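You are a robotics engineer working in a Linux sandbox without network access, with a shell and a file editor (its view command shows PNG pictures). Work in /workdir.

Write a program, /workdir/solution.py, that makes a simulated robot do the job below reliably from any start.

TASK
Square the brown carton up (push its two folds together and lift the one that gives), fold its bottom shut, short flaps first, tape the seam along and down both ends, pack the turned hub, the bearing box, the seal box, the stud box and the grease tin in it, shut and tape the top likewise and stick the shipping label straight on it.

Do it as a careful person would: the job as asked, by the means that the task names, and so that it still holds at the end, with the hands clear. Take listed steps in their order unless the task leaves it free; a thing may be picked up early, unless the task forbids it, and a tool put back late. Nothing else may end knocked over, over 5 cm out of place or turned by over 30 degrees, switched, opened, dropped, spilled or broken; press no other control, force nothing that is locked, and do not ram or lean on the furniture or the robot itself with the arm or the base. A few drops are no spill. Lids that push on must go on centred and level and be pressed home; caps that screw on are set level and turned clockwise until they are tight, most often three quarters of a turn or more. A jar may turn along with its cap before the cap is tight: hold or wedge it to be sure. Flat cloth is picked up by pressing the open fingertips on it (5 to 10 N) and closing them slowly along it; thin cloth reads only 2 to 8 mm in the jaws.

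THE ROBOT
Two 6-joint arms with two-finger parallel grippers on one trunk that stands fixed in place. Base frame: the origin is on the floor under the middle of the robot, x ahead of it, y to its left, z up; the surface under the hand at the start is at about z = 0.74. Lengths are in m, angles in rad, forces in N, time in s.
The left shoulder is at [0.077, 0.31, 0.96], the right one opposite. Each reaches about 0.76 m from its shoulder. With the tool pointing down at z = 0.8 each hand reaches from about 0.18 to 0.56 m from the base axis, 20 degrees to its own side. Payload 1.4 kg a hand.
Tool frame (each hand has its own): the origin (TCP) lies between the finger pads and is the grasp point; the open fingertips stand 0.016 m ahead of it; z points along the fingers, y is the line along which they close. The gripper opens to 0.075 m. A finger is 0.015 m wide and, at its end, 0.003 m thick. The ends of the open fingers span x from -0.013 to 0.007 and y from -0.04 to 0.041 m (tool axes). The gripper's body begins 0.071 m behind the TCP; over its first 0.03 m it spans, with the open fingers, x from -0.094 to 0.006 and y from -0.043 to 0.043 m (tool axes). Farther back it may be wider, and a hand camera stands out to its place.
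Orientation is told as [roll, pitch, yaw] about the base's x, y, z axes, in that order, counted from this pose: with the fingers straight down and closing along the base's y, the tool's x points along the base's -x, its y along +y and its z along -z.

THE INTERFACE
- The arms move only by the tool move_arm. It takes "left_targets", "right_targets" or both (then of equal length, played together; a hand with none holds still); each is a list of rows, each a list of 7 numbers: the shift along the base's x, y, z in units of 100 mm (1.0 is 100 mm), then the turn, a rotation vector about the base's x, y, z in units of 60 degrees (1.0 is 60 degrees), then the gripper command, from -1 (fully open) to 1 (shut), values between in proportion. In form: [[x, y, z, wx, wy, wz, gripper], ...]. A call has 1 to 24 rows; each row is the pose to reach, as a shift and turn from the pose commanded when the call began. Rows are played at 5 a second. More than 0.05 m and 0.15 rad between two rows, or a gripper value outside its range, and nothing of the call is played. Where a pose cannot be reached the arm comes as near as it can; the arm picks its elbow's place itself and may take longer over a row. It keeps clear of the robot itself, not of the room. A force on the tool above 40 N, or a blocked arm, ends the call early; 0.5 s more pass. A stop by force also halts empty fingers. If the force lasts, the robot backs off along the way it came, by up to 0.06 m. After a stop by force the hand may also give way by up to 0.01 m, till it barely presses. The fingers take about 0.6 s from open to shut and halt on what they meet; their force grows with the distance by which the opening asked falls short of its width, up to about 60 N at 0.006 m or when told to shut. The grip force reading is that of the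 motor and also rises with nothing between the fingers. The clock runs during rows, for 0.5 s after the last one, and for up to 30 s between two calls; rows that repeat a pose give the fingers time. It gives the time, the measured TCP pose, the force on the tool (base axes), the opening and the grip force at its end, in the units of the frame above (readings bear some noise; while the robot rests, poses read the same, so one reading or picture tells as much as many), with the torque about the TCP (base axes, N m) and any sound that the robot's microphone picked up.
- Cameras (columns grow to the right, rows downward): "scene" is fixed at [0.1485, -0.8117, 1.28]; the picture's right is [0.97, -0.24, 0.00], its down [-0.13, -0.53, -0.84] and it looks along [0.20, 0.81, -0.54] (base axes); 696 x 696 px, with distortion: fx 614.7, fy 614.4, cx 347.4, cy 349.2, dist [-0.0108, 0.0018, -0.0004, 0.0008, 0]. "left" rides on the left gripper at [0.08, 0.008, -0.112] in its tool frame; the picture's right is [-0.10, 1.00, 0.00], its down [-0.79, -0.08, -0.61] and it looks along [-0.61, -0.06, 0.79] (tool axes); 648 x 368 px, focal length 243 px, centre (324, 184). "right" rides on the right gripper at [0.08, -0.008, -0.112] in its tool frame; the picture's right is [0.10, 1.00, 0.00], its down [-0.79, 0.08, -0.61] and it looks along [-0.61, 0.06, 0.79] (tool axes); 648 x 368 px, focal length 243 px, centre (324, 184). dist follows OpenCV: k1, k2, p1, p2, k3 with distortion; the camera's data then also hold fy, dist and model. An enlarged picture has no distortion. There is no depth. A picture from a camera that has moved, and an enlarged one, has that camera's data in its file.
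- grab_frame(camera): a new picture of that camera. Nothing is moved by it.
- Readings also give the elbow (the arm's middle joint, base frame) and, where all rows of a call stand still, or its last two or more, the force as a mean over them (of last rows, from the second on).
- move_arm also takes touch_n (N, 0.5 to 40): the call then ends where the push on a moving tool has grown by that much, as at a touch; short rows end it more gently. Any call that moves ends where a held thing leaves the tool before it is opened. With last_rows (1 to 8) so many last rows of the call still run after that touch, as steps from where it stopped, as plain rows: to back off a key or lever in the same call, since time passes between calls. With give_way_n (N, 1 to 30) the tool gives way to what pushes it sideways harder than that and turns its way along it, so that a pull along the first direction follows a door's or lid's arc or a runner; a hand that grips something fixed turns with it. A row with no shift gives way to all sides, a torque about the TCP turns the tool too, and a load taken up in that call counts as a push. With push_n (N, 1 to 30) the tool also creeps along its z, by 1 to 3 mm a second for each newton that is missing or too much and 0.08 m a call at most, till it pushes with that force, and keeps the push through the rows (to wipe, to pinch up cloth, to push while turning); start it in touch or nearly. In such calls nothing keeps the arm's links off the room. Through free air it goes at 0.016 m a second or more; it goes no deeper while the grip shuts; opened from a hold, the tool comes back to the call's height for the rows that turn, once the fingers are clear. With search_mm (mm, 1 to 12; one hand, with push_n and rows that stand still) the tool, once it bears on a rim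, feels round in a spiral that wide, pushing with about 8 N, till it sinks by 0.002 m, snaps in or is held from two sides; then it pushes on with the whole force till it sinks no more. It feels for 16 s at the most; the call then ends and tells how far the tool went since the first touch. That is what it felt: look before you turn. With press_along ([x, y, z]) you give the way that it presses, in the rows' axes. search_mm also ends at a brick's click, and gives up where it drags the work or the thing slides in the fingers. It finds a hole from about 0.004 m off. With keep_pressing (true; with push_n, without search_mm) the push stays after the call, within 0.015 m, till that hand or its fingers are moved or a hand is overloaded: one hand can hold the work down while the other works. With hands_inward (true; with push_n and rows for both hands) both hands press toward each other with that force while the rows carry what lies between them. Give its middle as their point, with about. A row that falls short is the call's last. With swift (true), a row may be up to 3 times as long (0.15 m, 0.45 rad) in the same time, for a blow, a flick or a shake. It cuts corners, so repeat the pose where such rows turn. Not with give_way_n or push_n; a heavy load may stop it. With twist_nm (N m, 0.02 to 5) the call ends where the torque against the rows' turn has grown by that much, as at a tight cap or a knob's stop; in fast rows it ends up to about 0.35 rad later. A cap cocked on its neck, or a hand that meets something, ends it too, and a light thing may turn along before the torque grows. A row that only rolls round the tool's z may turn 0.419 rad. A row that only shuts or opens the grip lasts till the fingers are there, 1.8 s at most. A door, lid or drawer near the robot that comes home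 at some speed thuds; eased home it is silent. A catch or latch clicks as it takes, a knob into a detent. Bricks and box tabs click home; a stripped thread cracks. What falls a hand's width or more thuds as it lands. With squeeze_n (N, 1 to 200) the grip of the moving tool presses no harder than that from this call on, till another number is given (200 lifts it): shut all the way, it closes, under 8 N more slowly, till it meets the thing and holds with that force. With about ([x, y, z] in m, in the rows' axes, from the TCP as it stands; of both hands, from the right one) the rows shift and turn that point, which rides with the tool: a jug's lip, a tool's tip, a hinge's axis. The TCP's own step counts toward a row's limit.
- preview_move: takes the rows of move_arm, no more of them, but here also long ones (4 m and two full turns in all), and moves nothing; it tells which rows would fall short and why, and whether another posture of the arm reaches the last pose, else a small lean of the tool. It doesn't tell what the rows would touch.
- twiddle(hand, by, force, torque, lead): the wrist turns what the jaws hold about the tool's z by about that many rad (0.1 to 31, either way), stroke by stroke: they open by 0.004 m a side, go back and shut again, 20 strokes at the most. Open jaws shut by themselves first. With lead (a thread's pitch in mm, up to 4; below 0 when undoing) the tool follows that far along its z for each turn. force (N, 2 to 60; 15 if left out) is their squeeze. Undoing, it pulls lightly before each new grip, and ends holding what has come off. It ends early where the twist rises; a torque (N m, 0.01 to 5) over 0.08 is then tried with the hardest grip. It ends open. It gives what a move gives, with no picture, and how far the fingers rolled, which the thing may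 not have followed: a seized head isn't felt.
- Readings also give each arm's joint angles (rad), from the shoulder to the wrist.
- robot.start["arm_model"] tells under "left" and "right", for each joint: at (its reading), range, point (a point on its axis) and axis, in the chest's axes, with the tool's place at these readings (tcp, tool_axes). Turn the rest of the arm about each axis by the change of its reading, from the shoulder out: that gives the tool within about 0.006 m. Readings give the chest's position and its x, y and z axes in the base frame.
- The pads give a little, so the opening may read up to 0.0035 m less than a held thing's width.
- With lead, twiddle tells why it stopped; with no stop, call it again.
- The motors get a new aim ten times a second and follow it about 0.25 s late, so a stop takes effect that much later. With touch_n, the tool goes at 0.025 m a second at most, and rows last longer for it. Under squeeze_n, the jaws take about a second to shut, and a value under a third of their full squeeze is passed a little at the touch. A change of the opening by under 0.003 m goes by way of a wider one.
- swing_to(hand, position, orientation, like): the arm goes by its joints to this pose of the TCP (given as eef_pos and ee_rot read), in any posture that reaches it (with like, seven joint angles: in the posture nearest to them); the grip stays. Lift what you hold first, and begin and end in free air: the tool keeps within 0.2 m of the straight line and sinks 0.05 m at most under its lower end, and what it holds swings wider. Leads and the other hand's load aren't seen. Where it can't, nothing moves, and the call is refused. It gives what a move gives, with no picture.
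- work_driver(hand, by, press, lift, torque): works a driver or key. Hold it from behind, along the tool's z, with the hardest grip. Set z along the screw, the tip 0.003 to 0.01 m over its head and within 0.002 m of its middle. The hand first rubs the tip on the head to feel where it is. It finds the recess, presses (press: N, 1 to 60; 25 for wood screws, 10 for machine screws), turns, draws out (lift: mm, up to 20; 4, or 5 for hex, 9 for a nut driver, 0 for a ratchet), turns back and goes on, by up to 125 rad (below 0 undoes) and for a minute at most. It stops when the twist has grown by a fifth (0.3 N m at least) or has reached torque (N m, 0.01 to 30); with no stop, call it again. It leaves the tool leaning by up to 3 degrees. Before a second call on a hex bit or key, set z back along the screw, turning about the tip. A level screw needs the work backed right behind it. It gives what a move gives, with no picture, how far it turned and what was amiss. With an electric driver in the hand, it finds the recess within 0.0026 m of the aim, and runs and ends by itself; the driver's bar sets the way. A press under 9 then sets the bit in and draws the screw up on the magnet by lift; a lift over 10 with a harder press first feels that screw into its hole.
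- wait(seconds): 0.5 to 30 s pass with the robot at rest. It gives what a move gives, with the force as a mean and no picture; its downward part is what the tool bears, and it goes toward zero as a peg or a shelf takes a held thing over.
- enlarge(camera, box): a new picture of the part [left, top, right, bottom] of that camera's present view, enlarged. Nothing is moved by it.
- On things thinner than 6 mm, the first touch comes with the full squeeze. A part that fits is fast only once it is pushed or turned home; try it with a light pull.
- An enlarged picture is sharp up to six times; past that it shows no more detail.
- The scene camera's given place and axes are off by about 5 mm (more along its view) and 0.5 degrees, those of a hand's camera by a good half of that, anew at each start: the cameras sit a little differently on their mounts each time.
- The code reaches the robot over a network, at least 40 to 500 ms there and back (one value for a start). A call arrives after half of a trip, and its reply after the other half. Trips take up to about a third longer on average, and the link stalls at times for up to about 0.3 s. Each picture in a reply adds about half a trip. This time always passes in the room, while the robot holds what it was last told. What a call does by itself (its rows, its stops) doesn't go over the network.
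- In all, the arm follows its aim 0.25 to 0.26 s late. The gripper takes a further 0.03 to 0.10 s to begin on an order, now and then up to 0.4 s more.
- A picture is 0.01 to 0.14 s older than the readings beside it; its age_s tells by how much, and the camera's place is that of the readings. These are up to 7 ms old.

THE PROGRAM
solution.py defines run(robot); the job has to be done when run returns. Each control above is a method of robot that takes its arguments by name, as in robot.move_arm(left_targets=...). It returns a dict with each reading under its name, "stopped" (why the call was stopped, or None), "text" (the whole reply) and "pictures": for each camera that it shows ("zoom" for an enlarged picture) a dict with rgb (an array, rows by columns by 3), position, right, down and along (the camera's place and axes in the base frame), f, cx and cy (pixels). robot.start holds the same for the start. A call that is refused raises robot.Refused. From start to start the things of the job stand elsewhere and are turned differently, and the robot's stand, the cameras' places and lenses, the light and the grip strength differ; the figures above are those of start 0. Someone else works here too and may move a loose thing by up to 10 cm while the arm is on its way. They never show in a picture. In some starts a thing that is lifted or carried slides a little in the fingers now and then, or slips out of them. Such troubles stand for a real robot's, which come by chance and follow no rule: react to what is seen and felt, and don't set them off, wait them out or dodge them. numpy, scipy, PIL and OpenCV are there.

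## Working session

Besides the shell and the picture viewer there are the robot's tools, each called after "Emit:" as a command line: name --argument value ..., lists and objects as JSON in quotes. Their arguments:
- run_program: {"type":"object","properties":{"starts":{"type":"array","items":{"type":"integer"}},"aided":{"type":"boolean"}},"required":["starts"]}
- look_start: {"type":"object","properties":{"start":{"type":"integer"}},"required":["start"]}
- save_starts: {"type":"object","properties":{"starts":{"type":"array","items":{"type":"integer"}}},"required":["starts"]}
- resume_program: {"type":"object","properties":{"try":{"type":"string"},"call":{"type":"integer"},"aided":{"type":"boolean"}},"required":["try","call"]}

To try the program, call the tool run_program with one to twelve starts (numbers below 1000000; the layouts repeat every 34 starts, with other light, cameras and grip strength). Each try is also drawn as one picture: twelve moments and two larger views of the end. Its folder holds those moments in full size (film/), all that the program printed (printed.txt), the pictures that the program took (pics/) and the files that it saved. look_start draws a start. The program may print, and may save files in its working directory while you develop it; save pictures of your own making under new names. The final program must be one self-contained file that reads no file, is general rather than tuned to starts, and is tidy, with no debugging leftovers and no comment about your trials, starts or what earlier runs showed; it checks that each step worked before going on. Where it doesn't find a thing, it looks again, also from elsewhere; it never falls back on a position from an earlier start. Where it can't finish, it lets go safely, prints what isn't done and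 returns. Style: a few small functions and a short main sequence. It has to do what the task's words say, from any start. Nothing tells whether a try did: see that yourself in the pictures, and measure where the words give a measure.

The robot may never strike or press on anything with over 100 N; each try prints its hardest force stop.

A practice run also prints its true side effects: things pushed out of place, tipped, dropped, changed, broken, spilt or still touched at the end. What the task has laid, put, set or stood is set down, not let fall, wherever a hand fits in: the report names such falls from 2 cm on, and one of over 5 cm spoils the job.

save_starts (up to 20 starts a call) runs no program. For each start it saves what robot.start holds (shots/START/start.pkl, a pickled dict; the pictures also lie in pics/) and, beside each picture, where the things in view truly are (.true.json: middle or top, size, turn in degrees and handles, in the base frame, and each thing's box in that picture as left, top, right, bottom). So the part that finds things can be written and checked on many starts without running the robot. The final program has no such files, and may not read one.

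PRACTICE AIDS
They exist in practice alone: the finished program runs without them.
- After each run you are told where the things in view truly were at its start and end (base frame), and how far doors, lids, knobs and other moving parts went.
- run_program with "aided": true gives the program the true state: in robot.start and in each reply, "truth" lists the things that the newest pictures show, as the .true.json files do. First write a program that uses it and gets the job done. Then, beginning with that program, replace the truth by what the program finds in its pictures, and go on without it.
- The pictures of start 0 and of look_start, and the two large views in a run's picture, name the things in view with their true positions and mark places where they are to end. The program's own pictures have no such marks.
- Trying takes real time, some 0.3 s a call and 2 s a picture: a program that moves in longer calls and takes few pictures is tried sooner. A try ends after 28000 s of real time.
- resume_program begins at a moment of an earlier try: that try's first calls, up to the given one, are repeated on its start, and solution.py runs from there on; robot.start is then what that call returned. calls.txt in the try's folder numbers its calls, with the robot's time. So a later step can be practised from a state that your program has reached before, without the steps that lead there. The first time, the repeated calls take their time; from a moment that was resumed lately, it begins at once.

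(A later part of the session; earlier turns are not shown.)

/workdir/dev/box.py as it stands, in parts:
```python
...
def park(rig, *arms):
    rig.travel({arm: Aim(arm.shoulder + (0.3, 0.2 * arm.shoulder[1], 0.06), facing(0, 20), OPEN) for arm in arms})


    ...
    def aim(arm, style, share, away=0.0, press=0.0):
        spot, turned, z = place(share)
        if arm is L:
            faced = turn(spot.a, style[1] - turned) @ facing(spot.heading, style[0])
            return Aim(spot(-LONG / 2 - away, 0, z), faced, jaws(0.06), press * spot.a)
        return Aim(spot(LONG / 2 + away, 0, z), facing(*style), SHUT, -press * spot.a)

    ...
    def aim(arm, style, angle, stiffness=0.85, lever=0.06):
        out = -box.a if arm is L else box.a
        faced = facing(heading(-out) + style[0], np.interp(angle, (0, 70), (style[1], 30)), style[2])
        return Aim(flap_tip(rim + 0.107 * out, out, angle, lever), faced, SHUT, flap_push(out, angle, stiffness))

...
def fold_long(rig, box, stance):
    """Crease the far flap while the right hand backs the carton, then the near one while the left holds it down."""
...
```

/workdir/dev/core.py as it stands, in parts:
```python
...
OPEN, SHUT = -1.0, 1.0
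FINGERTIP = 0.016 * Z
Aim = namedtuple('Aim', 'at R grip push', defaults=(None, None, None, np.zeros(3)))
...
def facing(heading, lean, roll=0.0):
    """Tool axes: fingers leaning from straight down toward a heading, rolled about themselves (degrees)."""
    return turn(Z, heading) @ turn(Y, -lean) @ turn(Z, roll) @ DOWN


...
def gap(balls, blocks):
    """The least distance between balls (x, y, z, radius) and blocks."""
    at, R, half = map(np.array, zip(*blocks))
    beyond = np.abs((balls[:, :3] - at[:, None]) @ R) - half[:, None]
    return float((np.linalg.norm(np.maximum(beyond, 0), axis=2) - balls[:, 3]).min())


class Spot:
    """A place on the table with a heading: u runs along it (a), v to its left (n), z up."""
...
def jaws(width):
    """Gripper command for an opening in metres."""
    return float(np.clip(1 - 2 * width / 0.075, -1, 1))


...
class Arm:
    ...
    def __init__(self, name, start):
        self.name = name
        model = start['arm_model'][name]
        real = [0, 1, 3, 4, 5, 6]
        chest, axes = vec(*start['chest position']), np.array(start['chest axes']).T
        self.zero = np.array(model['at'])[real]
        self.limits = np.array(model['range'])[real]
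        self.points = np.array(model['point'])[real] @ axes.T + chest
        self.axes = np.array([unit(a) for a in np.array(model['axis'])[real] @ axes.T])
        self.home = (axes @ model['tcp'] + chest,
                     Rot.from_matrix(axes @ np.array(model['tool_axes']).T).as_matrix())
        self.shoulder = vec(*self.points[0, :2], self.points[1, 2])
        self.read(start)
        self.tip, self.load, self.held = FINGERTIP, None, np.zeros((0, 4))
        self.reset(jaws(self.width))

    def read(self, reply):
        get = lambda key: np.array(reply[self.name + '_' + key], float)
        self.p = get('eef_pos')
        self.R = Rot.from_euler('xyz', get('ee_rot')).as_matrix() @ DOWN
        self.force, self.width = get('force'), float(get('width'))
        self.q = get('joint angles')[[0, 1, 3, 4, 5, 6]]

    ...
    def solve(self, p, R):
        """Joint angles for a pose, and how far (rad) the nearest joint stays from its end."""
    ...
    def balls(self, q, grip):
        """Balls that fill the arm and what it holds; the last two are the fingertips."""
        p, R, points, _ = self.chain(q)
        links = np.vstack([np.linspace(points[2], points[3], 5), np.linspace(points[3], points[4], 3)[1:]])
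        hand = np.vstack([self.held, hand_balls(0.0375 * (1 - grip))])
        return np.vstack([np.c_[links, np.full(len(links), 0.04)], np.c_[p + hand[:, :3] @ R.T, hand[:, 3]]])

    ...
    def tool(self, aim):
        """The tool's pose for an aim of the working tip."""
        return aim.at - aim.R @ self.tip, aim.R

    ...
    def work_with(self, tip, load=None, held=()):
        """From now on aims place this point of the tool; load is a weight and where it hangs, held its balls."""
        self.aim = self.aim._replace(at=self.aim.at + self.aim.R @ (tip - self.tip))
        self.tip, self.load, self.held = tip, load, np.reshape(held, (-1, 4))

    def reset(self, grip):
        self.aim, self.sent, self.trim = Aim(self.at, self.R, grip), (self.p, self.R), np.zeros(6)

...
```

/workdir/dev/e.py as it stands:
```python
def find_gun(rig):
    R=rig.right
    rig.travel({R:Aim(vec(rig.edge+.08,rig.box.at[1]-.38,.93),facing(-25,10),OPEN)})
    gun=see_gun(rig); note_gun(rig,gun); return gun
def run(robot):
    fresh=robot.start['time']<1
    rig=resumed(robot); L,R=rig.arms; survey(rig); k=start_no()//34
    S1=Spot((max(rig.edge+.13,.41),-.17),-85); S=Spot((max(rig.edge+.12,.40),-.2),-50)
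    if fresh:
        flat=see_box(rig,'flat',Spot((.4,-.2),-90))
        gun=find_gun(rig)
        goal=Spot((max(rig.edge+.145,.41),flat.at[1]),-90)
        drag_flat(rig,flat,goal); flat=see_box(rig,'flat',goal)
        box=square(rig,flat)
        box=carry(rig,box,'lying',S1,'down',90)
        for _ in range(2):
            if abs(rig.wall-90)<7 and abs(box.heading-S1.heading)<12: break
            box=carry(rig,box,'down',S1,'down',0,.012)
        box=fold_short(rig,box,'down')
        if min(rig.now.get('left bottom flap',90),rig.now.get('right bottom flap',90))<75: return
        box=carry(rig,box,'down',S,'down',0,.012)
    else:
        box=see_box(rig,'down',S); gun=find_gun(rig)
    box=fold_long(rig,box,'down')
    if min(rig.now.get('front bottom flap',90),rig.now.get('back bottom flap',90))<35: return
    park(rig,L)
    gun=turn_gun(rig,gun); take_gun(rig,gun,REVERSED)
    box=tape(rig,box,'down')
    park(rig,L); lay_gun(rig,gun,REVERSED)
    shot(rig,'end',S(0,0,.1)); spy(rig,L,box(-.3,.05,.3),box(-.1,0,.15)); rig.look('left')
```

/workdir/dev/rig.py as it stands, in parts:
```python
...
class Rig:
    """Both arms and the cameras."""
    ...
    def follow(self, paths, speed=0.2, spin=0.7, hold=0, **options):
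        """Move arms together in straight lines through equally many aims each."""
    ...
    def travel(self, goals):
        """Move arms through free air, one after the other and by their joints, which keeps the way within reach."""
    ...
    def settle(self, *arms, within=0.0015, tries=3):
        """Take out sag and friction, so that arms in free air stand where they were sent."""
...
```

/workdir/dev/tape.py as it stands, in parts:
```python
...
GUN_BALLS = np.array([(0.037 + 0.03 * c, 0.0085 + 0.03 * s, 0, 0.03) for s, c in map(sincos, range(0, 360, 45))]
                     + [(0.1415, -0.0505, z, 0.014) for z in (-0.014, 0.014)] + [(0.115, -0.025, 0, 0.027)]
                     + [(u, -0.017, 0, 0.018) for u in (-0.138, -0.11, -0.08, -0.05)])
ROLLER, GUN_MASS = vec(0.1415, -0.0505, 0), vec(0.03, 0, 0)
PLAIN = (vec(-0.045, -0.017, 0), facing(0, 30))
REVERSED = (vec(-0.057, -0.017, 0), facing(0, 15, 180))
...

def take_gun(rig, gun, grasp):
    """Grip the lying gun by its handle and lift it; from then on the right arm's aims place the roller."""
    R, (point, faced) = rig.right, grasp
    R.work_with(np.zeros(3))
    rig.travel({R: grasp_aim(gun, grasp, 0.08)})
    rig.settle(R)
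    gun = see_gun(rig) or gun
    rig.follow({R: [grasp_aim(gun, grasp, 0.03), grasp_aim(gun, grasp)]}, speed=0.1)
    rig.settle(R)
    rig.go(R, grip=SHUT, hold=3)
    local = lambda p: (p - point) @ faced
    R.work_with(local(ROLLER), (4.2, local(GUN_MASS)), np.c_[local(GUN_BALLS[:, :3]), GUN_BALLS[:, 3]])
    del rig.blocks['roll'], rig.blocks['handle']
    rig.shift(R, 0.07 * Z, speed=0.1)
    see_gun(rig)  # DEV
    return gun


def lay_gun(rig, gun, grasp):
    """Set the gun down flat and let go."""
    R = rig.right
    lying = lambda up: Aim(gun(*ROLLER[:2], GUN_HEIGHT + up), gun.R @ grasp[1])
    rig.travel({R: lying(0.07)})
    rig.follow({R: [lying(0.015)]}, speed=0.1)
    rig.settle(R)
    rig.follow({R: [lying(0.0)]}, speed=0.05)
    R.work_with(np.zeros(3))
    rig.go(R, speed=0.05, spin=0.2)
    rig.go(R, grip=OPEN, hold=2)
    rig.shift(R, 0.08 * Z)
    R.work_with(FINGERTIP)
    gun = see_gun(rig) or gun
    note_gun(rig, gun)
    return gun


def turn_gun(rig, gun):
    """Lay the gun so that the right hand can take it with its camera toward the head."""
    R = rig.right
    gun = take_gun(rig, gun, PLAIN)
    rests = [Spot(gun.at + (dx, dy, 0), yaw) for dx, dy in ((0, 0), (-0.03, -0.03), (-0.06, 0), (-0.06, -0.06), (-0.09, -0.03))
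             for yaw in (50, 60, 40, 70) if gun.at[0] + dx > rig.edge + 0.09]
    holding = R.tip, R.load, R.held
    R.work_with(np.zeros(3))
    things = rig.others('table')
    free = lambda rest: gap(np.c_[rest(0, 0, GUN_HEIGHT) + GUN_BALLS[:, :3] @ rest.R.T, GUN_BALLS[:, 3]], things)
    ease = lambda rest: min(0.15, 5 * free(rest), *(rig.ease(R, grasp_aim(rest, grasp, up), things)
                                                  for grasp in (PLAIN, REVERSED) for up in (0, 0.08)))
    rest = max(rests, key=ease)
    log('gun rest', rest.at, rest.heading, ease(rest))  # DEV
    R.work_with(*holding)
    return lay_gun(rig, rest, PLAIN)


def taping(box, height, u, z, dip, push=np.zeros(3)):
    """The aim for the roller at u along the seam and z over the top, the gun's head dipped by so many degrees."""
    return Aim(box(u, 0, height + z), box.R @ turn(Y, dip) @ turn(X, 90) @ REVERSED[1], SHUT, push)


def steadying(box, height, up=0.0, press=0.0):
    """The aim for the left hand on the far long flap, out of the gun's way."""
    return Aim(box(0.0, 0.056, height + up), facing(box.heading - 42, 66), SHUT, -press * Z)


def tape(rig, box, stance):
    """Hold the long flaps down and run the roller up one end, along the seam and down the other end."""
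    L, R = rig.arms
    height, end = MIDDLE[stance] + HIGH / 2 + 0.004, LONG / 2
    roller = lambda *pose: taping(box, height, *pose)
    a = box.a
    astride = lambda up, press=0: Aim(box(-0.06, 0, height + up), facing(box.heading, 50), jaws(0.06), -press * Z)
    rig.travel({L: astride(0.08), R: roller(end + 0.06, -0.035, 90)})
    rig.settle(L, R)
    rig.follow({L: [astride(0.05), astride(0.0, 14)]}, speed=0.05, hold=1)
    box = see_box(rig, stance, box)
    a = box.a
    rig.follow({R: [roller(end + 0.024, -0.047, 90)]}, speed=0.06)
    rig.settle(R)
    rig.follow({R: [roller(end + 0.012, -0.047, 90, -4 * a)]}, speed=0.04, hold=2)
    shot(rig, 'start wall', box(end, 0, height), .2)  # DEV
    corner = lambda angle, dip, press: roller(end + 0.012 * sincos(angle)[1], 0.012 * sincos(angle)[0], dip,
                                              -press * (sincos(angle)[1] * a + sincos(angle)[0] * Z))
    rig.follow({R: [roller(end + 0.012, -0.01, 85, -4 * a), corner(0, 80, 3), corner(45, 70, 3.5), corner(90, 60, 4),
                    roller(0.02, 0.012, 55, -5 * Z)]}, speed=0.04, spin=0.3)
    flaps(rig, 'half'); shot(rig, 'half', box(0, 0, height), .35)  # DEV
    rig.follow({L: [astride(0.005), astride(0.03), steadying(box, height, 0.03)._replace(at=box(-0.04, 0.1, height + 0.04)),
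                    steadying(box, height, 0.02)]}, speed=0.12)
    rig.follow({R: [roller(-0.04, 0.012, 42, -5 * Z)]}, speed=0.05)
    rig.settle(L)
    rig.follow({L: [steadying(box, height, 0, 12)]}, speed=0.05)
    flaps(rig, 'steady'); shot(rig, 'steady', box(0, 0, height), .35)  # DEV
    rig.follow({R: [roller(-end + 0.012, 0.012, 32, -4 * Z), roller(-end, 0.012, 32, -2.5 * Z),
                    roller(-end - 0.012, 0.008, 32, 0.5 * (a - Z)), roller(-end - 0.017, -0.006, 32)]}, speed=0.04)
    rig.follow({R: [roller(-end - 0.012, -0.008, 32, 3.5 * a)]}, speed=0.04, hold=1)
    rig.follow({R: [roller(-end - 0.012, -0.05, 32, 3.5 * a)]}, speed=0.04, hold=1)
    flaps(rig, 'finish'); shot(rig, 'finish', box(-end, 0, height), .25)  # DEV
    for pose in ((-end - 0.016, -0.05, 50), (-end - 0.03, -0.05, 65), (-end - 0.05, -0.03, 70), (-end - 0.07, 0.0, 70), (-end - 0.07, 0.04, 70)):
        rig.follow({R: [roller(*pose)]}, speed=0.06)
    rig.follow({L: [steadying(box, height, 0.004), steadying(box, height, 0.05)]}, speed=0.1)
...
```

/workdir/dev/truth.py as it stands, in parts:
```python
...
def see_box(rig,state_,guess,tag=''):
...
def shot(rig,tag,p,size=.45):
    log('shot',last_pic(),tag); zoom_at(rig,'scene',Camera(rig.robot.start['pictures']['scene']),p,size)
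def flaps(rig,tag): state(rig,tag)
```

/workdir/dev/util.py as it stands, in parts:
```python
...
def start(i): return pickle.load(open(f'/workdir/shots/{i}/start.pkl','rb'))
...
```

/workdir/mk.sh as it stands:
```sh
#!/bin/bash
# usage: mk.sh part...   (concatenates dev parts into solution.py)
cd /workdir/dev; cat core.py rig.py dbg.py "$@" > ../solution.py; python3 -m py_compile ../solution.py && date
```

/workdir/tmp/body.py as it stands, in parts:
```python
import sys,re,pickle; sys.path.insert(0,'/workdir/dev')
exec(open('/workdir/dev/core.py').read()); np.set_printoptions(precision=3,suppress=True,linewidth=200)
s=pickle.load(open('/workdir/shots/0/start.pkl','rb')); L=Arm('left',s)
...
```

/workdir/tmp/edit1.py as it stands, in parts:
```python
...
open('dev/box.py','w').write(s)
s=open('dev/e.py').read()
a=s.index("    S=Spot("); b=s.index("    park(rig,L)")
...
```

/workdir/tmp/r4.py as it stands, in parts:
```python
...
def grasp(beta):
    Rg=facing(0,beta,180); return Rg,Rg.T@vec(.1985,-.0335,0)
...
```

View /workdir/tmp/m59.png

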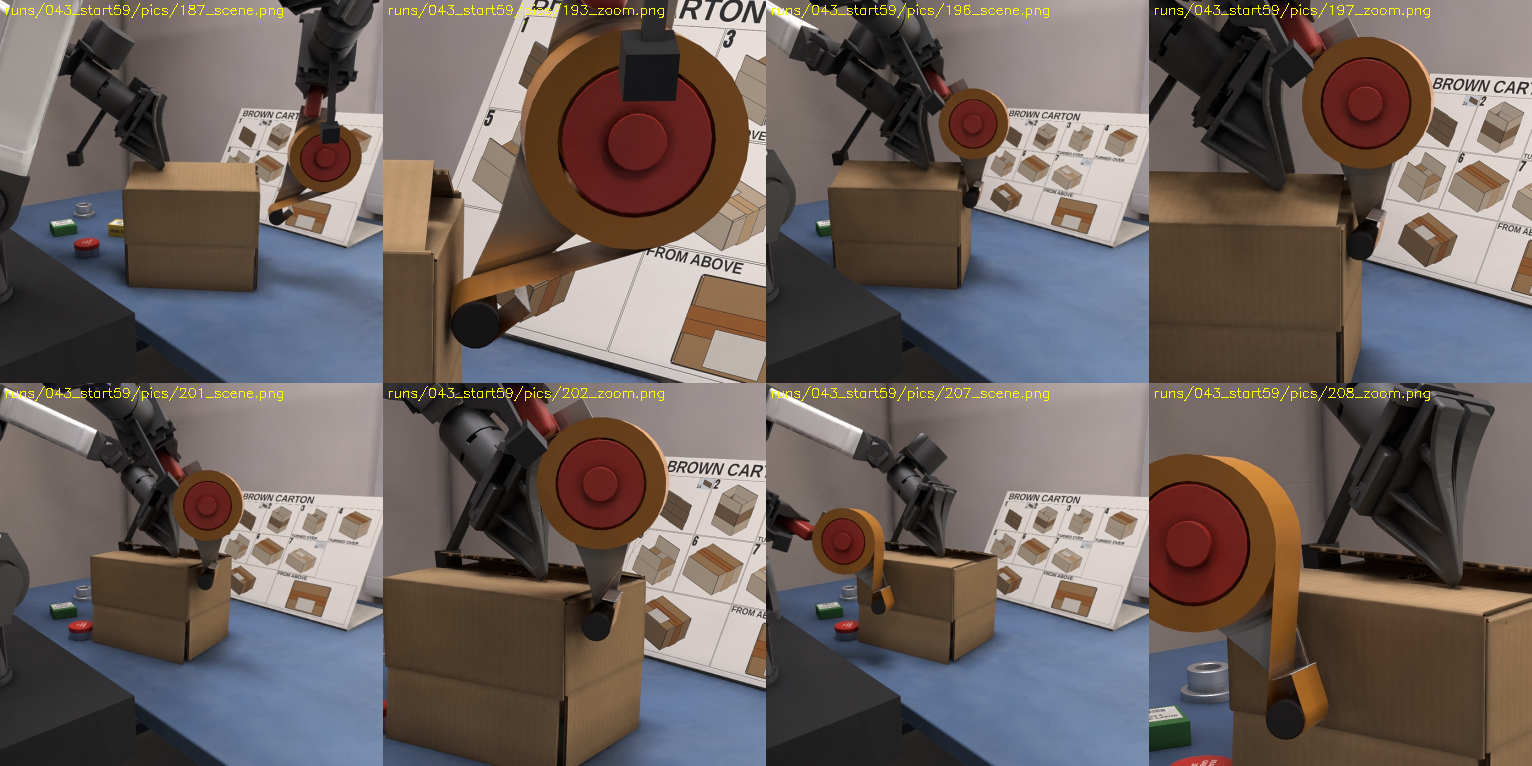

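```bash
cd /workdir; cat > tmp/off.py <<'E'
import sys,pickle,os; os.chdir('/tmp')
for f in ('core','rig'): exec(open('/workdir/dev/%s.py'%f).read())
log=lambda *a:None
for f in ('box','tape'): exec(open('/workdir/dev/%s.py'%f).read())
np.set_printoptions(precision=3,suppress=True,linewidth=200)
class Fake: start=pickle.load(open('/workdir/shots/0/start.pkl','rb'))
rig=Rig(Fake); L,R=rig.arms
def hold_gun(grasp=REVERSED):
    point,faced=grasp; local=lambda p:(p-point)@faced
    R.work_with(local(ROLLER),(4.2,local(GUN_MASS)),np.c_[local(GUN_BALLS[:,:3]),GUN_BALLS[:,3]])
def B(arm,aim):
    q,room=arm.solve(*arm.tool(aim)); return arm.balls(q,aim.grip),room
def bb(a,b): return (np.linalg.norm(a[:,None,:3]-b[:,:3],axis=2)-a[:,None,3]-b[:,3]).min()
E
cat > tmp/t1.py <<'E'
exec(open('/workdir/tmp/off.py').read()); hold_gun(); ng=len(GUN_BALLS)
bench=[rig.blocks['bench']]
for x,y,d in ((.40,-.2,-50),(.45,-.2,-50),(.42,-.28,-50)):
  box=Spot((x,y),d)
  for height in (.17,.099):
    print('--',x,y,d,height)
    for lean in (70,):
        la=Aim(box(-.085,0,height),facing(d,lean),jaws(.03),-18*Z); lb,lr=B(L,la); print(' L astride room %.2f bench %.3f'%(lr,gap(lb,bench)))
    for u,z in ((.117,-.047),(.117,0),(.1,.012),(.05,.012),(0,.012),(-.04,.012),(-.09,.012),(-.117,0),(-.117,-.05)):
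        s=''
        for dip in (95,85,75,65,55,45,35,25):
            rb,rr=B(R,taping(box,height,u,z,dip)); hand=np.r_[rb[:7],rb[7+ng:]]
            s+=' | %d r%4.2f b%3d a%3d g%3d'%(dip,rr,1000*gap(rb,bench),1000*bb(hand,lb),1000*bb(rb[7:7+ng],lb)) if rr>0 else ' | %d'%dip
        print(u,z,s)
E
python3 tmp/t1.py
```

```text
-- 0.4 -0.2 -50 0.17
 L astride room 0.85 bench 0.067
0.117 -0.047  | 95 r0.51 b259 a267 g193 | 85 r0.61 b248 a234 g193 | 75 r0.74 b235 a196 g179 | 65 r0.68 b219 a154 g160 | 55 r0.51 b201 a107 g131 | 45 r0.36 b181 a 58 g 83 | 35 r0.20 b154 a 14 g 37 | 25 r0.07 b110 a  2 g -5
0.117 0  | 95 r0.51 b286 a278 g186 | 85 r0.61 b276 a252 g186 | 75 r0.74 b264 a214 g186 | 65 r0.85 b250 a176 g178 | 55 r0.69 b232 a135 g158 | 45 r0.52 b213 a 92 g114 | 35 r0.36 b192 a 45 g 67 | 25 r0.20 b156 a  5 g 20
0.1 0.012  | 95 r0.53 b279 a277 g169 | 85 r0.64 b276 a242 g169 | 75 r0.78 b265 a206 g169 | 65 r0.87 b251 a168 g169 | 55 r0.71 b234 a130 g151 | 45 r0.56 b215 a 89 g110 | 35 r0.40 b193 a 48 g 67 | 25 r0.24 b166 a 13 g 23
0.05 0.012  | 95 r0.60 b247 a233 g119 | 85 r0.74 b247 a201 g119 | 75 r0.92 b244 a167 g119 | 65 r0.80 b231 a132 g119 | 55 r0.67 b215 a 97 g105 | 45 r0.54 b196 a 62 g 76 | 35 r0.40 b175 a 26 g 32 | 25 r0.26 b152 a  0 g-14
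0 0.012  | 95 r0.70 b216 a192 g 69 | 85 r0.88 b216 a163 g 69 | 75 r0.85 b216 a134 g 69 | 65 r0.76 b213 a104 g 69 | 55 r0.66 b198 a 76 g 58 | 45 r0.55 b181 a 44 g 39 | 35 r0.43 b160 a 11 g  1 | 25 r0.32 b137 a-18 g-41
-0.04 0.012  | 95 r0.80 b191 a158 g 29 | 85 r0.88 b191 a138 g 29 | 75 r0.82 b191 a113 g 29 | 65 r0.75 b191 a 87 g 29 | 55 r0.66 b188 a 58 g 22 | 45 r0.57 b171 a 23 g  4 | 35 r0.48 b152 a-13 g-21 | 25 r0.39 b130 a-30 g-53
-0.09 0.012  | 95 r0.86 b160 a120 g-14 | 85 r0.84 b160 a104 g-14 | 75 r0.80 b160 a 86 g-14 | 65 r0.76 b160 a 56 g-14 | 55 r0.70 b160 a 23 g-14 | 45 r0.64 b160 a -7 g-21 | 35 r0.57 b146 a-30 g-48 | 25 r0.48 b126 a-33 g-48
-0.117 0  | 95 r0.78 b140 a 96 g-13 | 85 r0.77 b140 a 80 g-11 | 75 r0.75 b140 a 59 g-15 | 65 r0.72 b140 a 28 g-23 | 55 r0.68 b140 a -1 g-30 | 45 r0.64 b140 a-21 g-39 | 35 r0.52 b134 a-39 g-49 | 25 r0.42 b114 a-25 g-51
-0.117 -0.05  | 95 r0.58 b135 a 67 g -5 | 85 r0.56 b135 a 41 g-16 | 75 r0.55 b135 a 21 g-24 | 65 r0.52 b126 a  2 g-37 | 55 r0.50 b115 a-28 g-42 | 45 r0.48 b101 a-32 g-41 | 35 r0.47 b 84 a-24 g-47 | 25 r0.42 b 64 a  5 g-49
-- 0.4 -0.2 -50 0.099
 L astride room 0.64 bench 0.067
0.117 -0.047  | 95 r0.51 b232 a269 g193 | 85 r0.61 b217 a234 g193 | 75 r0.63 b201 a196 g179 | 65 r0.46 b184 a154 g160 | 55 r0.30 b154 a107 g131 | 45 r0.15 b120 a 58 g 83 | 35 r0.04 b 83 a 14 g 37 | 25
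0.117 0  | 95 r0.51 b248 a287 g186 | 85 r0.61 b236 a252 g186 | 75 r0.74 b221 a214 g186 | 65 r0.60 b205 a176 g178 | 55 r0.43 b187 a135 g158 | 45 r0.28 b167 a 92 g114 | 35 r0.14 b130 a 45 g 67 | 25 r0.02 b 87 a  5 g 20
0.1 0.012  | 95 r0.53 b244 a277 g169 | 85 r0.64 b232 a242 g169 | 75 r0.76 b219 a206 g169 | 65 r0.60 b203 a168 g169 | 55 r0.45 b185 a130 g151 | 45 r0.30 b165 a 89 g110 | 35 r0.16 b139 a 48 g 67 | 25 r0.04 b 96 a 13 g 23
0.05 0.012  | 95 r0.60 b216 a233 g119 | 85 r0.74 b206 a201 g119 | 75 r0.65 b193 a167 g119 | 65 r0.52 b178 a132 g119 | 55 r0.40 b160 a 97 g105 | 45 r0.27 b141 a 62 g 76 | 35 r0.16 b119 a 26 g 32 | 25 r0.07 b 92 a  0 g-14
0 0.012  | 95 r0.70 b190 a192 g 69 | 85 r0.66 b181 a163 g 69 | 75 r0.57 b169 a134 g 69 | 65 r0.47 b155 a104 g 69 | 55 r0.38 b138 a 76 g 58 | 45 r0.28 b119 a 44 g 39 | 35 r0.20 b 98 a 11 g  1 | 25 r0.14 b 74 a-18 g-41
-0.04 0.012  | 95 r0.66 b170 a158 g 29 | 85 r0.60 b162 a138 g 29 | 75 r0.53 b152 a113 g 29 | 65 r0.46 b139 a 87 g 29 | 55 r0.39 b124 a 58 g 22 | 45 r0.32 b105 a 23 g  4 | 35 r0.26 b 85 a-13 g-21 | 25 r0.23 b 62 a-30 g-53
-0.09 0.012  | 95 r0.58 b148 a120 g-14 | 85 r0.54 b142 a104 g-14 | 75 r0.51 b134 a 86 g-14 | 65 r0.47 b124 a 56 g-14 | 55 r0.43 b110 a 24 g-14 | 45 r0.39 b 94 a -7 g-21 | 35 r0.37 b 76 a-30 g-48 | 25 r0.37 b 55 a-33 g-48
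-0.117 0  | 95 r0.50 b128 a 96 g-13 | 85 r0.48 b123 a 80 g-11 | 75 r0.46 b116 a 59 g-15 | 65 r0.44 b106 a 28 g-23 | 55 r0.43 b 94 a -1 g-30 | 45 r0.42 b 80 a-21 g-39 | 35 r0.42 b 63 a-39 g-49 | 25 r0.42 b 43 a-25 g-51
-0.117 -0.05  | 95 r0.33 b 93 a 67 g -5 | 85 r0.30 b 83 a 41 g-16 | 75 r0.28 b 73 a 21 g-24 | 65 r0.27 b 60 a  2 g-37 | 55 r0.28 b 46 a-28 g-42 | 45 r0.30 b 30 a-32 g-41 | 35 r0.35 b 13 a-24 g-47 | 25 r0.28 b -6 a  5 g-49
-- 0.45 -0.2 -50 0.17
 L astride room 0.95 bench 0.117
0.117 -0.047  | 95 r0.55 b297 a269 g193 | 85 r0.65 b291 a234 g193 | 75 r0.77 b277 a196 g179 | 65 r0.83 b260 a154 g160 | 55 r0.65 b236 a107 g131 | 45 r0.49 b199 a 58 g 83 | 35 r0.34 b158 a 14 g 37 | 25 r0.22 b113 a  2 g -5
0.117 0  | 95 r0.55 b303 a283 g186 | 85 r0.65 b312 a252 g186 | 75 r0.77 b303 a214 g186 | 65 r0.91 b287 a176 g178 | 55 r0.81 b269 a135 g158 | 45 r0.64 b245 a 92 g114 | 35 r0.48 b204 a 45 g 67 | 25 r0.32 b159 a  5 g 20
0.1 0.012  | 95 r0.57 b307 a277 g169 | 85 r0.68 b313 a242 g169 | 75 r0.80 b302 a206 g169 | 65 r0.95 b286 a168 g169 | 55 r0.83 b269 a130 g151 | 45 r0.66 b249 a 89 g110 | 35 r0.50 b215 a 48 g 67 | 25 r0.35 b171 a 13 g 23
0.05 0.012  | 95 r0.63 b296 a233 g119 | 85 r0.76 b289 a201 g119 | 75 r0.92 b278 a167 g119 | 65 r0.91 b263 a132 g119 | 55 r0.77 b246 a 97 g105 | 45 r0.62 b226 a 62 g 76 | 35 r0.48 b205 a 27 g 32 | 25 r0.35 b169 a  0 g-14
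0 0.012  | 95 r0.72 b265 a192 g 69 | 85 r0.88 b265 a163 g 69 | 75 r0.96 b255 a134 g 69 | 65 r0.85 b242 a104 g 69 | 55 r0.73 b225 a 76 g 58 | 45 r0.61 b206 a 45 g 39 | 35 r0.49 b185 a 11 g  1 | 25 r0.38 b161 a-17 g-41
-0.04 0.012  | 95 r0.81 b239 a158 g 29 | 85 r0.99 b239 a138 g 29 | 75 r0.91 b239 a113 g 29 | 65 r0.82 b226 a 87 g 29 | 55 r0.73 b210 a 59 g 22 | 45 r0.62 b192 a 24 g  4 | 35 r0.52 b171 a-12 g-21 | 25 r0.43 b148 a-28 g-53
-0.09 0.012  | 95 r0.95 b208 a120 g-14 | 85 r0.93 b208 a104 g-14 | 75 r0.87 b208 a 86 g-14 | 65 r0.81 b208 a 56 g-14 | 55 r0.74 b195 a 23 g-14 | 45 r0.67 b177 a -8 g-21 | 35 r0.59 b157 a-31 g-49 | 25 r0.52 b135 a-31 g-50
-0.117 0  | 95 r0.88 b189 a 96 g-13 | 85 r0.85 b189 a 80 g-11 | 75 r0.82 b189 a 59 g-15 | 65 r0.77 b189 a 28 g-23 | 55 r0.72 b177 a -1 g-30 | 45 r0.66 b160 a-22 g-39 | 35 r0.61 b140 a-37 g-49 | 25 r0.56 b118 a-26 g-51
-0.117 -0.05  | 95 r0.69 b177 a 67 g -5 | 85 r0.66 b169 a 41 g-16 | 75 r0.62 b160 a 21 g-24 | 65 r0.58 b147 a  3 g-37 | 55 r0.54 b132 a-27 g-43 | 45 r0.50 b114 a-32 g-41 | 35 r0.48 b 93 a-24 g-47 | 25 r0.47 b 70 a  0 g-49
-- 0.45 -0.2 -50 0.099
 L astride room 0.70 bench 0.092
0.117 -0.047  | 95 r0.55 b267 a269 g193 | 85 r0.65 b256 a234 g193 | 75 r0.77 b235 a196 g179 | 65 r0.63 b204 a154 g160 | 55 r0.47 b170 a107 g131 | 45 r0.32 b131 a 58 g 83 | 35 r0.21 b 89 a 14 g 37 | 25
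0.117 0  | 95 r0.55 b289 a287 g186 | 85 r0.65 b281 a252 g186 | 75 r0.77 b266 a214 g186 | 65 r0.75 b246 a176 g178 | 55 r0.58 b213 a135 g158 | 45 r0.43 b176 a 92 g114 | 35 r0.29 b134 a 45 g 67 | 25 r0.18 b 89 a  5 g 20
0.1 0.012  | 95 r0.57 b289 a277 g169 | 85 r0.68 b276 a242 g169 | 75 r0.80 b261 a206 g169 | 65 r0.75 b245 a168 g169 | 55 r0.59 b221 a130 g151 | 45 r0.43 b185 a 89 g110 | 35 r0.29 b144 a 48 g 67 | 25 r0.19 b100 a 13 g 23
0.05 0.012  | 95 r0.63 b260 a233 g119 | 85 r0.76 b248 a201 g119 | 75 r0.79 b234 a167 g119 | 65 r0.65 b217 a132 g119 | 55 r0.51 b199 a 97 g105 | 45 r0.38 b180 a 62 g 76 | 35 r0.27 b142 a 27 g 32 | 25 r0.18 b 99 a  0 g-14
0 0.012  | 95 r0.72 b232 a192 g 69 | 85 r0.81 b220 a163 g 69 | 75 r0.69 b207 a134 g 69 | 65 r0.58 b191 a104 g 69 | 55 r0.47 b174 a 76 g 58 | 45 r0.37 b154 a 45 g 39 | 35 r0.28 b133 a 11 g  1 | 25 r0.22 b 94 a-17 g-41
-0.04 0.012  | 95 r0.81 b210 a158 g 29 | 85 r0.72 b199 a138 g 29 | 75 r0.64 b187 a113 g 29 | 65 r0.55 b172 a 87 g 29 | 55 r0.46 b154 a 59 g 22 | 45 r0.38 b135 a 24 g  4 | 35 r0.32 b114 a-12 g-21 | 25 r0.28 b 87 a-28 g-53
-0.09 0.012  | 95 r0.71 b184 a120 g-14 | 85 r0.65 b175 a104 g-14 | 75 r0.60 b164 a 86 g-14 | 65 r0.54 b150 a 56 g-14 | 55 r0.48 b133 a 23 g-14 | 45 r0.44 b115 a -8 g-21 | 35 r0.40 b 93 a-31 g-49 | 25 r0.39 b 71 a-31 g-50
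-0.117 0  | 95 r0.62 b163 a 96 g-13 | 85 r0.58 b154 a 80 g-11 | 75 r0.54 b143 a 59 g-15 | 65 r0.51 b130 a 28 g-23 | 55 r0.47 b114 a -1 g-30 | 45 r0.45 b 95 a-22 g-39 | 35 r0.43 b 74 a-37 g-49 | 25 r0.45 b 51 a-26 g-51
-0.117 -0.05  | 95 r0.47 b136 a 67 g -5 | 85 r0.42 b124 a 41 g-16 | 75 r0.38 b110 a 21 g-24 | 65 r0.35 b 94 a  3 g-37 | 55 r0.33 b 76 a-27 g-42 | 45 r0.34 b 56 a-32 g-41 | 35 r0.37 b 35 a-24 g-47 | 25 r0.20 b  8 a  0 g-49
-- 0.42 -0.28 -50 0.17
 L astride room 1.06 bench 0.087
0.117 -0.047  | 95 r0.37 b277 a235 g193 | 85 r0.45 b265 a230 g193 | 75 r0.53 b251 a196 g179 | 65 r0.63 b235 a154 g160 | 55 r0.61 b217 a107 g131 | 45 r0.41 b196 a 58 g 83 | 35 r0.22 b155 a 14 g 37 | 25 r0.04 b111 a  2 g -5
0.117 0  | 95 r0.37 b298 a236 g186 | 85 r0.45 b292 a241 g186 | 75 r0.53 b279 a214 g186 | 65 r0.63 b264 a176 g178 | 55 r0.75 b247 a135 g158 | 45 r0.57 b227 a 92 g114 | 35 r0.37 b202 a 45 g 67 | 25 r0.18 b158 a  5 g 20
0.1 0.012  | 95 r0.38 b298 a236 g169 | 85 r0.46 b291 a241 g169 | 75 r0.55 b279 a206 g169 | 65 r0.66 b264 a168 g169 | 55 r0.78 b247 a130 g151 | 45 r0.59 b228 a 89 g110 | 35 r0.39 b207 a 48 g 67 | 25 r0.21 b170 a 13 g 23
0.05 0.012  | 95 r0.42 b267 a233 g119 | 85 r0.52 b267 a201 g119 | 75 r0.63 b257 a167 g119 | 65 r0.77 b243 a132 g119 | 55 r0.70 b226 a 97 g105 | 45 r0.52 b207 a 62 g 76 | 35 r0.35 b186 a 26 g 32 | 25 r0.18 b162 a  0 g-14
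0 0.012  | 95 r0.48 b235 a192 g 69 | 85 r0.59 b235 a163 g 69 | 75 r0.74 b235 a134 g 69 | 65 r0.78 b224 a104 g 69 | 55 r0.64 b208 a 76 g 58 | 45 r0.49 b190 a 44 g 39 | 35 r0.34 b169 a 10 g  1 | 25 r0.18 b146 a-18 g-41
-0.04 0.012  | 95 r0.53 b210 a158 g 30 | 85 r0.67 b210 a138 g 30 | 75 r0.85 b210 a113 g 30 | 65 r0.74 b210 a 87 g 30 | 55 r0.62 b196 a 58 g 22 | 45 r0.49 b178 a 23 g  4 | 35 r0.35 b158 a-13 g-21 | 25 r0.21 b135 a-30 g-52
-0.09 0.012  | 95 r0.63 b179 a120 g-14 | 85 r0.82 b179 a104 g-14 | 75 r0.80 b179 a 86 g-14 | 65 r0.71 b179 a 56 g-14 | 55 r0.61 b179 a 24 g-14 | 45 r0.51 b168 a -7 g-21 | 35 r0.39 b149 a-30 g-48 | 25 r0.28 b128 a-33 g-47
-0.117 0  | 95 r0.70 b159 a 96 g-13 | 85 r0.79 b159 a 80 g-11 | 75 r0.72 b159 a 59 g-15 | 65 r0.65 b159 a 28 g-23 | 55 r0.57 b159 a  0 g-30 | 45 r0.48 b153 a-21 g-39 | 35 r0.39 b135 a-40 g-49 | 25 r0.29 b114 a-25 g-51
-0.117 -0.05  | 95 r0.64 b155 a 67 g -5 | 85 r0.58 b151 a 41 g-16 | 75 r0.51 b143 a 21 g-24 | 65 r0.44 b133 a  2 g-37 | 55 r0.37 b120 a-29 g-42 | 45 r0.29 b104 a-32 g-41 | 35 r0.22 b 85 a-24 g-47 | 25 r0.17 b 64 a  7 g-49
-- 0.42 -0.28 -50 0.099
 L astride room 0.84 bench 0.079
0.117 -0.047  | 95 r0.37 b251 a266 g193 | 85 r0.45 b236 a234 g193 | 75 r0.53 b220 a196 g179 | 65 r0.61 b200 a154 g160 | 55 r0.40 b164 a107 g131 | 45 r0.21 b126 a 58 g 83 | 35 r0.05 b 84 a 14 g 37 | 25
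0.117 0  | 95 r0.37 b266 a276 g186 | 85 r0.45 b254 a252 g186 | 75 r0.53 b239 a214 g186 | 65 r0.63 b222 a176 g178 | 55 r0.53 b204 a135 g158 | 45 r0.33 b172 a 92 g114 | 35 r0.15 b131 a 45 g 67 | 25
0.1 0.012  | 95 r0.38 b262 a277 g169 | 85 r0.46 b250 a242 g169 | 75 r0.55 b235 a206 g169 | 65 r0.66 b219 a168 g169 | 55 r0.53 b201 a130 g151 | 45 r0.33 b182 a 89 g110 | 35 r0.15 b143 a 48 g 67 | 25
0.05 0.012  | 95 r0.42 b233 a233 g119 | 85 r0.52 b222 a201 g119 | 75 r0.63 b209 a167 g119 | 65 r0.60 b193 a132 g119 | 55 r0.42 b175 a 97 g105 | 45 r0.26 b156 a 62 g 76 | 35 r0.09 b135 a 26 g 32 | 25
0 0.012  | 95 r0.48 b206 a192 g 69 | 85 r0.59 b196 a163 g 69 | 75 r0.64 b184 a134 g 69 | 65 r0.50 b169 a104 g 69 | 55 r0.36 b152 a 76 g 58 | 45 r0.22 b132 a 44 g 39 | 35 r0.07 b111 a 10 g  1 | 25
-0.04 0.012  | 95 r0.53 b185 a158 g 30 | 85 r0.67 b177 a138 g 30 | 75 r0.57 b165 a113 g 30 | 65 r0.45 b151 a 87 g 30 | 55 r0.33 b135 a 58 g 22 | 45 r0.21 b116 a 23 g  4 | 35 r0.09 b 95 a-13 g-21 | 25
-0.09 0.012  | 95 r0.63 b161 a120 g-14 | 85 r0.58 b154 a104 g-14 | 75 r0.50 b145 a 86 g-14 | 65 r0.41 b133 a 56 g-14 | 55 r0.32 b118 a 24 g-14 | 45 r0.23 b100 a -7 g-21 | 35 r0.14 b 80 a-30 g-48 | 25 r0.08 b 58 a-33 g-47
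-0.117 0  | 95 r0.57 b141 a 96 g-13 | 85 r0.49 b134 a 80 g-11 | 75 r0.43 b125 a 59 g-15 | 65 r0.36 b114 a 28 g-23 | 55 r0.29 b100 a  0 g-30 | 45 r0.21 b 83 a-21 g-39 | 35 r0.15 b 64 a-40 g-49 | 25 r0.13 b 43 a-25 g-51
-0.117 -0.05  | 95 r0.40 b109 a 67 g -5 | 85 r0.31 b 99 a 41 g-16 | 75 r0.24 b 86 a 21 g-24 | 65 r0.17 b 72 a  2 g-37 | 55 r0.10 b 55 a-29 g-42 | 45 r0.05 b 37 a-32 g-41 | 35 r0.04 b 16 a-24 g-47 | 25
```

```bash
cd /workdir; python3 - <<'E'
s=open('dev/core.py').read()
s=s.replace('''        self.tip, self.load, self.held = FINGERTIP, None, np.zeros((0, 4))
''','''        self.tip, self.load, self.held, self.trim = FINGERTIP, None, np.zeros((0, 4)), np.zeros(6)
''').replace("self.aim, self.sent, self.trim = Aim(self.at, self.R, grip), (self.p, self.R), np.zeros(6)","self.aim, self.sent = Aim(self.at, self.R, grip), (self.p, self.R)")
open('dev/core.py','w').write(s)
s=open('dev/tape.py').read()
a=s.index('    astride = lambda'); b=s.index('    box = see_box(rig, stance, box)\n    a = box.a')
s=s[:a]+'''    astride = lambda up, width, press=0, back=0: Aim(
        box(-0.08 - back, 0, height + up), facing(box.heading, 68), jaws(width), -press * Z)
    rig.travel({L: astride(0.085, 0.075), R: roller(end + 0.06, -0.035, 90)})
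    rig.settle(L, R)
    rig.follow({L: [astride(0.05, 0.075), astride(0.035, 0.068, 5), astride(0.026, 0.056, 9), astride(0.014, 0.046, 13),
                    astride(0.002, 0.038, 16)]}, speed=0.05, hold=1)
    shot(rig, 'astride', box(0, 0, height), .35)  # DEV
'''+s[b:]
a=s.index('    rig.follow({R: [roller(end + 0.012, -0.01, 85'); b=s.index("    flaps(rig, 'steady')")
s=s[:a]+'''    rig.follow({R: [roller(end + 0.012, -0.01, 90, -4 * a), corner(0, 88, 3), corner(45, 86, 3.5), corner(90, 84, 4),
                    roller(-0.01, 0.012, 80, -5 * Z)]}, speed=0.04, spin=0.3)
    flaps(rig, 'half'); shot(rig, 'half', box(0, 0, height), .35)  # DEV
    rig.follow({L: [astride(0.005, 0.038), astride(0.025, 0.038, 0, 0.01), Aim(box(-0.1, 0.09, height + 0.04), steadying(box, height).R),
                    Aim(box(-0.03, 0.12, height + 0.04), grip=SHUT)]}, speed=0.12)
    rig.follow({R: [roller(-0.07, 0.012, 45, -5 * Z)]}, speed=0.05, spin=0.4)
    rig.follow({L: [steadying(box, height, 0.02)]}, speed=0.12)
    rig.settle(L)
    rig.follow({L: [steadying(box, height, 0, 12)]}, speed=0.05)
'''+s[b:]
open('dev/tape.py','w').write(s)
s=open('dev/e.py').read()
s=s.replace("""        box=see_box(rig,'down',S); gun=find_gun(rig)
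    box=fold_long(rig,box,'down')
    if min(rig.now.get('front bottom flap',90),rig.now.get('back bottom flap',90))<35: return
    park(rig,L)
    gun=turn_gun(rig,gun); take_gun(rig,gun,REVERSED)
""","""        box=see_box(rig,'down',S); gun=Spot((.461,-.586),40)
        holding(R,REVERSED); R.reset(SHUT)
    if fresh:
        box=fold_long(rig,box,'down')
        if min(rig.now.get('front bottom flap',90),rig.now.get('back bottom flap',90))<35: return
        park(rig,L)
        gun=turn_gun(rig,gun); take_gun(rig,gun,REVERSED)
""")
open('dev/e.py','w').write(s)
s=open('dev/tape.py').read()
s=s.replace('''    local = lambda p: (p - point) @ faced
    R.work_with(local(ROLLER), (4.2, local(GUN_MASS)), np.c_[local(GUN_BALLS[:, :3]), GUN_BALLS[:, 3]])
''','''    holding(R, grasp)
''').replace("    R, (point, faced) = rig.right, grasp\n","    R = rig.right\n").replace('''def take_gun(''','''def holding(arm, grasp):
    local = lambda p: (p - grasp[0]) @ grasp[1]
    arm.work_with(local(ROLLER), (4.2, local(GUN_MASS)), np.c_[local(GUN_BALLS[:, :3]), GUN_BALLS[:, 3]])


def take_gun(''').replace("    holding = R.tip, R.load, R.held\n","").replace("    R.work_with(*holding)\n","    holding(R, PLAIN)\n")
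open('dev/tape.py','w').write(s)
E
./mk.sh truth.py box.py tape.py e.py; awk '$2>250 && $2<277' runs/043_start59/calls.txt | tr '\n' ';'
```

```text
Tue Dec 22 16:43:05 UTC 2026
145 250.7 s move_arm;146 251.6 s move_arm;147 253.6 s move_arm;148 255.1 s move_arm;149 255.2 s grab_frame;150 261.1 s move_arm;151 266.2 s move_arm;152 269.9 s move_arm;153 270.8 s move_arm;154 276.4 s move_arm;155 276.6 s grab_frame;
```

Emit:
resume_program --try "runs/043_start59" --call 149 --aided true

```text
start 59: the program ran to its end; ended at 364 s after 59 calls; force stops 0; side effects: none; picture: runs/044_start59/film.png
truly, at the start (base frame, m): brown carton middle [0.458, -0.148, 0.742], turned -90.0 degrees; turned hub middle [0.463, 0.252, 0.755], turned 162.0 degrees; brown carton inside top [0.418, -0.148, 0.818], turned -90.0 degrees; bearing box middle [0.614, 0.219, 0.75], turned 138.0 degrees; seal box middle [0.363, 0.161, 0.751], turned 166.0 degrees; stud box middle [0.463, 0.052, 0.754], turned -57.0 degrees; grease tin middle [0.339, 0.003, 0.753], turned -130.0 degrees; shipping label middle [0.604, 0.104, 0.815], turned -95.0 degrees; brown carton back bottom flap middle [0.375, -0.299, 0.751], turned to 0.0 degrees (shut 90.0, open 0.0); brown carton front bottom flap middle [0.374, -0.149, 0.742], turned to 0.0 degrees (shut 90.0, open 0.0); brown carton left bottom flap middle [0.377, -0.118, 0.748], turned to 0.0 degrees (shut 90.0, open 0.0); brown carton back wall middle [0.459, -0.298, 0.751], turned to 178.0 degrees (shut 90.0, open 0.0); brown carton right bottom flap middle [0.379, -0.329, 0.744], turned to -0.0 degrees (shut 90.0, open 0.0); brown carton left wall middle [0.457, -0.118, 0.748], turned to 2.0 degrees (shut 90.0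, open 0.0); brown carton right wall middle [0.459, -0.328, 0.744], turned to 2.0 degrees (shut 90.0, open 0.0); brown carton back top flap middle [0.542, -0.297, 0.751], turned to 0.0 degrees (shut 90.0, open 0.0)
truly, at the end (base frame, m): brown carton middle [0.313, 0.016, 0.861], turned -81.0 degrees; brown carton inside top [0.389, 0.028, 0.901], turned -81.0 degrees; seal box middle [0.366, 0.171, 0.751], turned 179.0 degrees; stud box middle [0.485, 0.056, 0.754], turned -80.0 degrees; grease tin middle [0.294, 0.168, 0.753], turned -145.0 degrees; shipping label middle [0.604, 0.104, 0.815], turned -95.0 degrees; red tape gun middle [0.461, -0.589, 0.769], turned 38.0 degrees; brown carton left wall middle [0.372, 0.13, 0.861], turned to 87.4 degrees (shut 90.0, open 0.0); brown carton left bottom flap middle [0.377, 0.093, 0.904], turned to 89.2 degrees (shut 90.0, open 0.0); brown carton left top flap middle [0.372, 0.13, 0.782], turned to 0.6 degrees (shut 90.0, open 0.0); brown carton back bottom flap middle [0.435, 0.029, 0.93], turned to 53.2 degrees (shut 90.0, open 0.0); brown carton front bottom flap middle [0.342, 0.021, 0.931], turned to 51.7 degrees (shut 90.0, open 0.0); brown carton back wall middle [0.465, 0.034, 0.861], turned to 92.6 degrees (shut 90.0, open 0.0); brown carton back top flap middle [0.465, 0.034, 0.778], turned to 0.4 degrees (shut 90.0, open 0.0); brown carton right bottom flap middle [0.402, -0.043, 0.904], turned to 89.3 degrees (shut 90.0, open 0.0); brown carton front top flap middle [0.313, 0.016, 0.778], turned to 0.7 degrees (shut 90.0, open 0.0)
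truly, parts that move: brown carton back bottom flap turns from 90 (shut) to 0 (open) degrees: 0 at the start, 0 to 90.3 on the way, 53.2 at the end; brown carton front bottom flap turns from 90 (shut) to 0 (open) degrees: 0 at the start, 0 to 87.7 on the way, 51.7 at the end; brown carton left bottom flap turns from 90 (shut) to 0 (open) degrees: 0 at the start, 0 to 90.2 on the way, 89.2 at the end; brown carton back wall turns from 90 (shut) to 0 (open) degrees: 178 at the start, 88.5 to 178 on the way, 92.6 at the end; brown carton right bottom flap turns from 90 (shut) to 0 (open) degrees: -0 at the start, -0 to 90.3 on the way, 89.3 at the end; brown carton left wall turns from 90 (shut) to 0 (open) degrees: 2 at the start, 2 to 91.5 on the way, 87.4 at the end; brown carton right wall turns from 90 (shut) to 0 (open) degrees: 2 at the start, 2 to 91.5 on the way, 87.4 at the end; brown carton back top flap turns from 90 (shut) to 0 (open) degrees: 0 at the start, 0 to 5 on the way, 0.4 at the end
```

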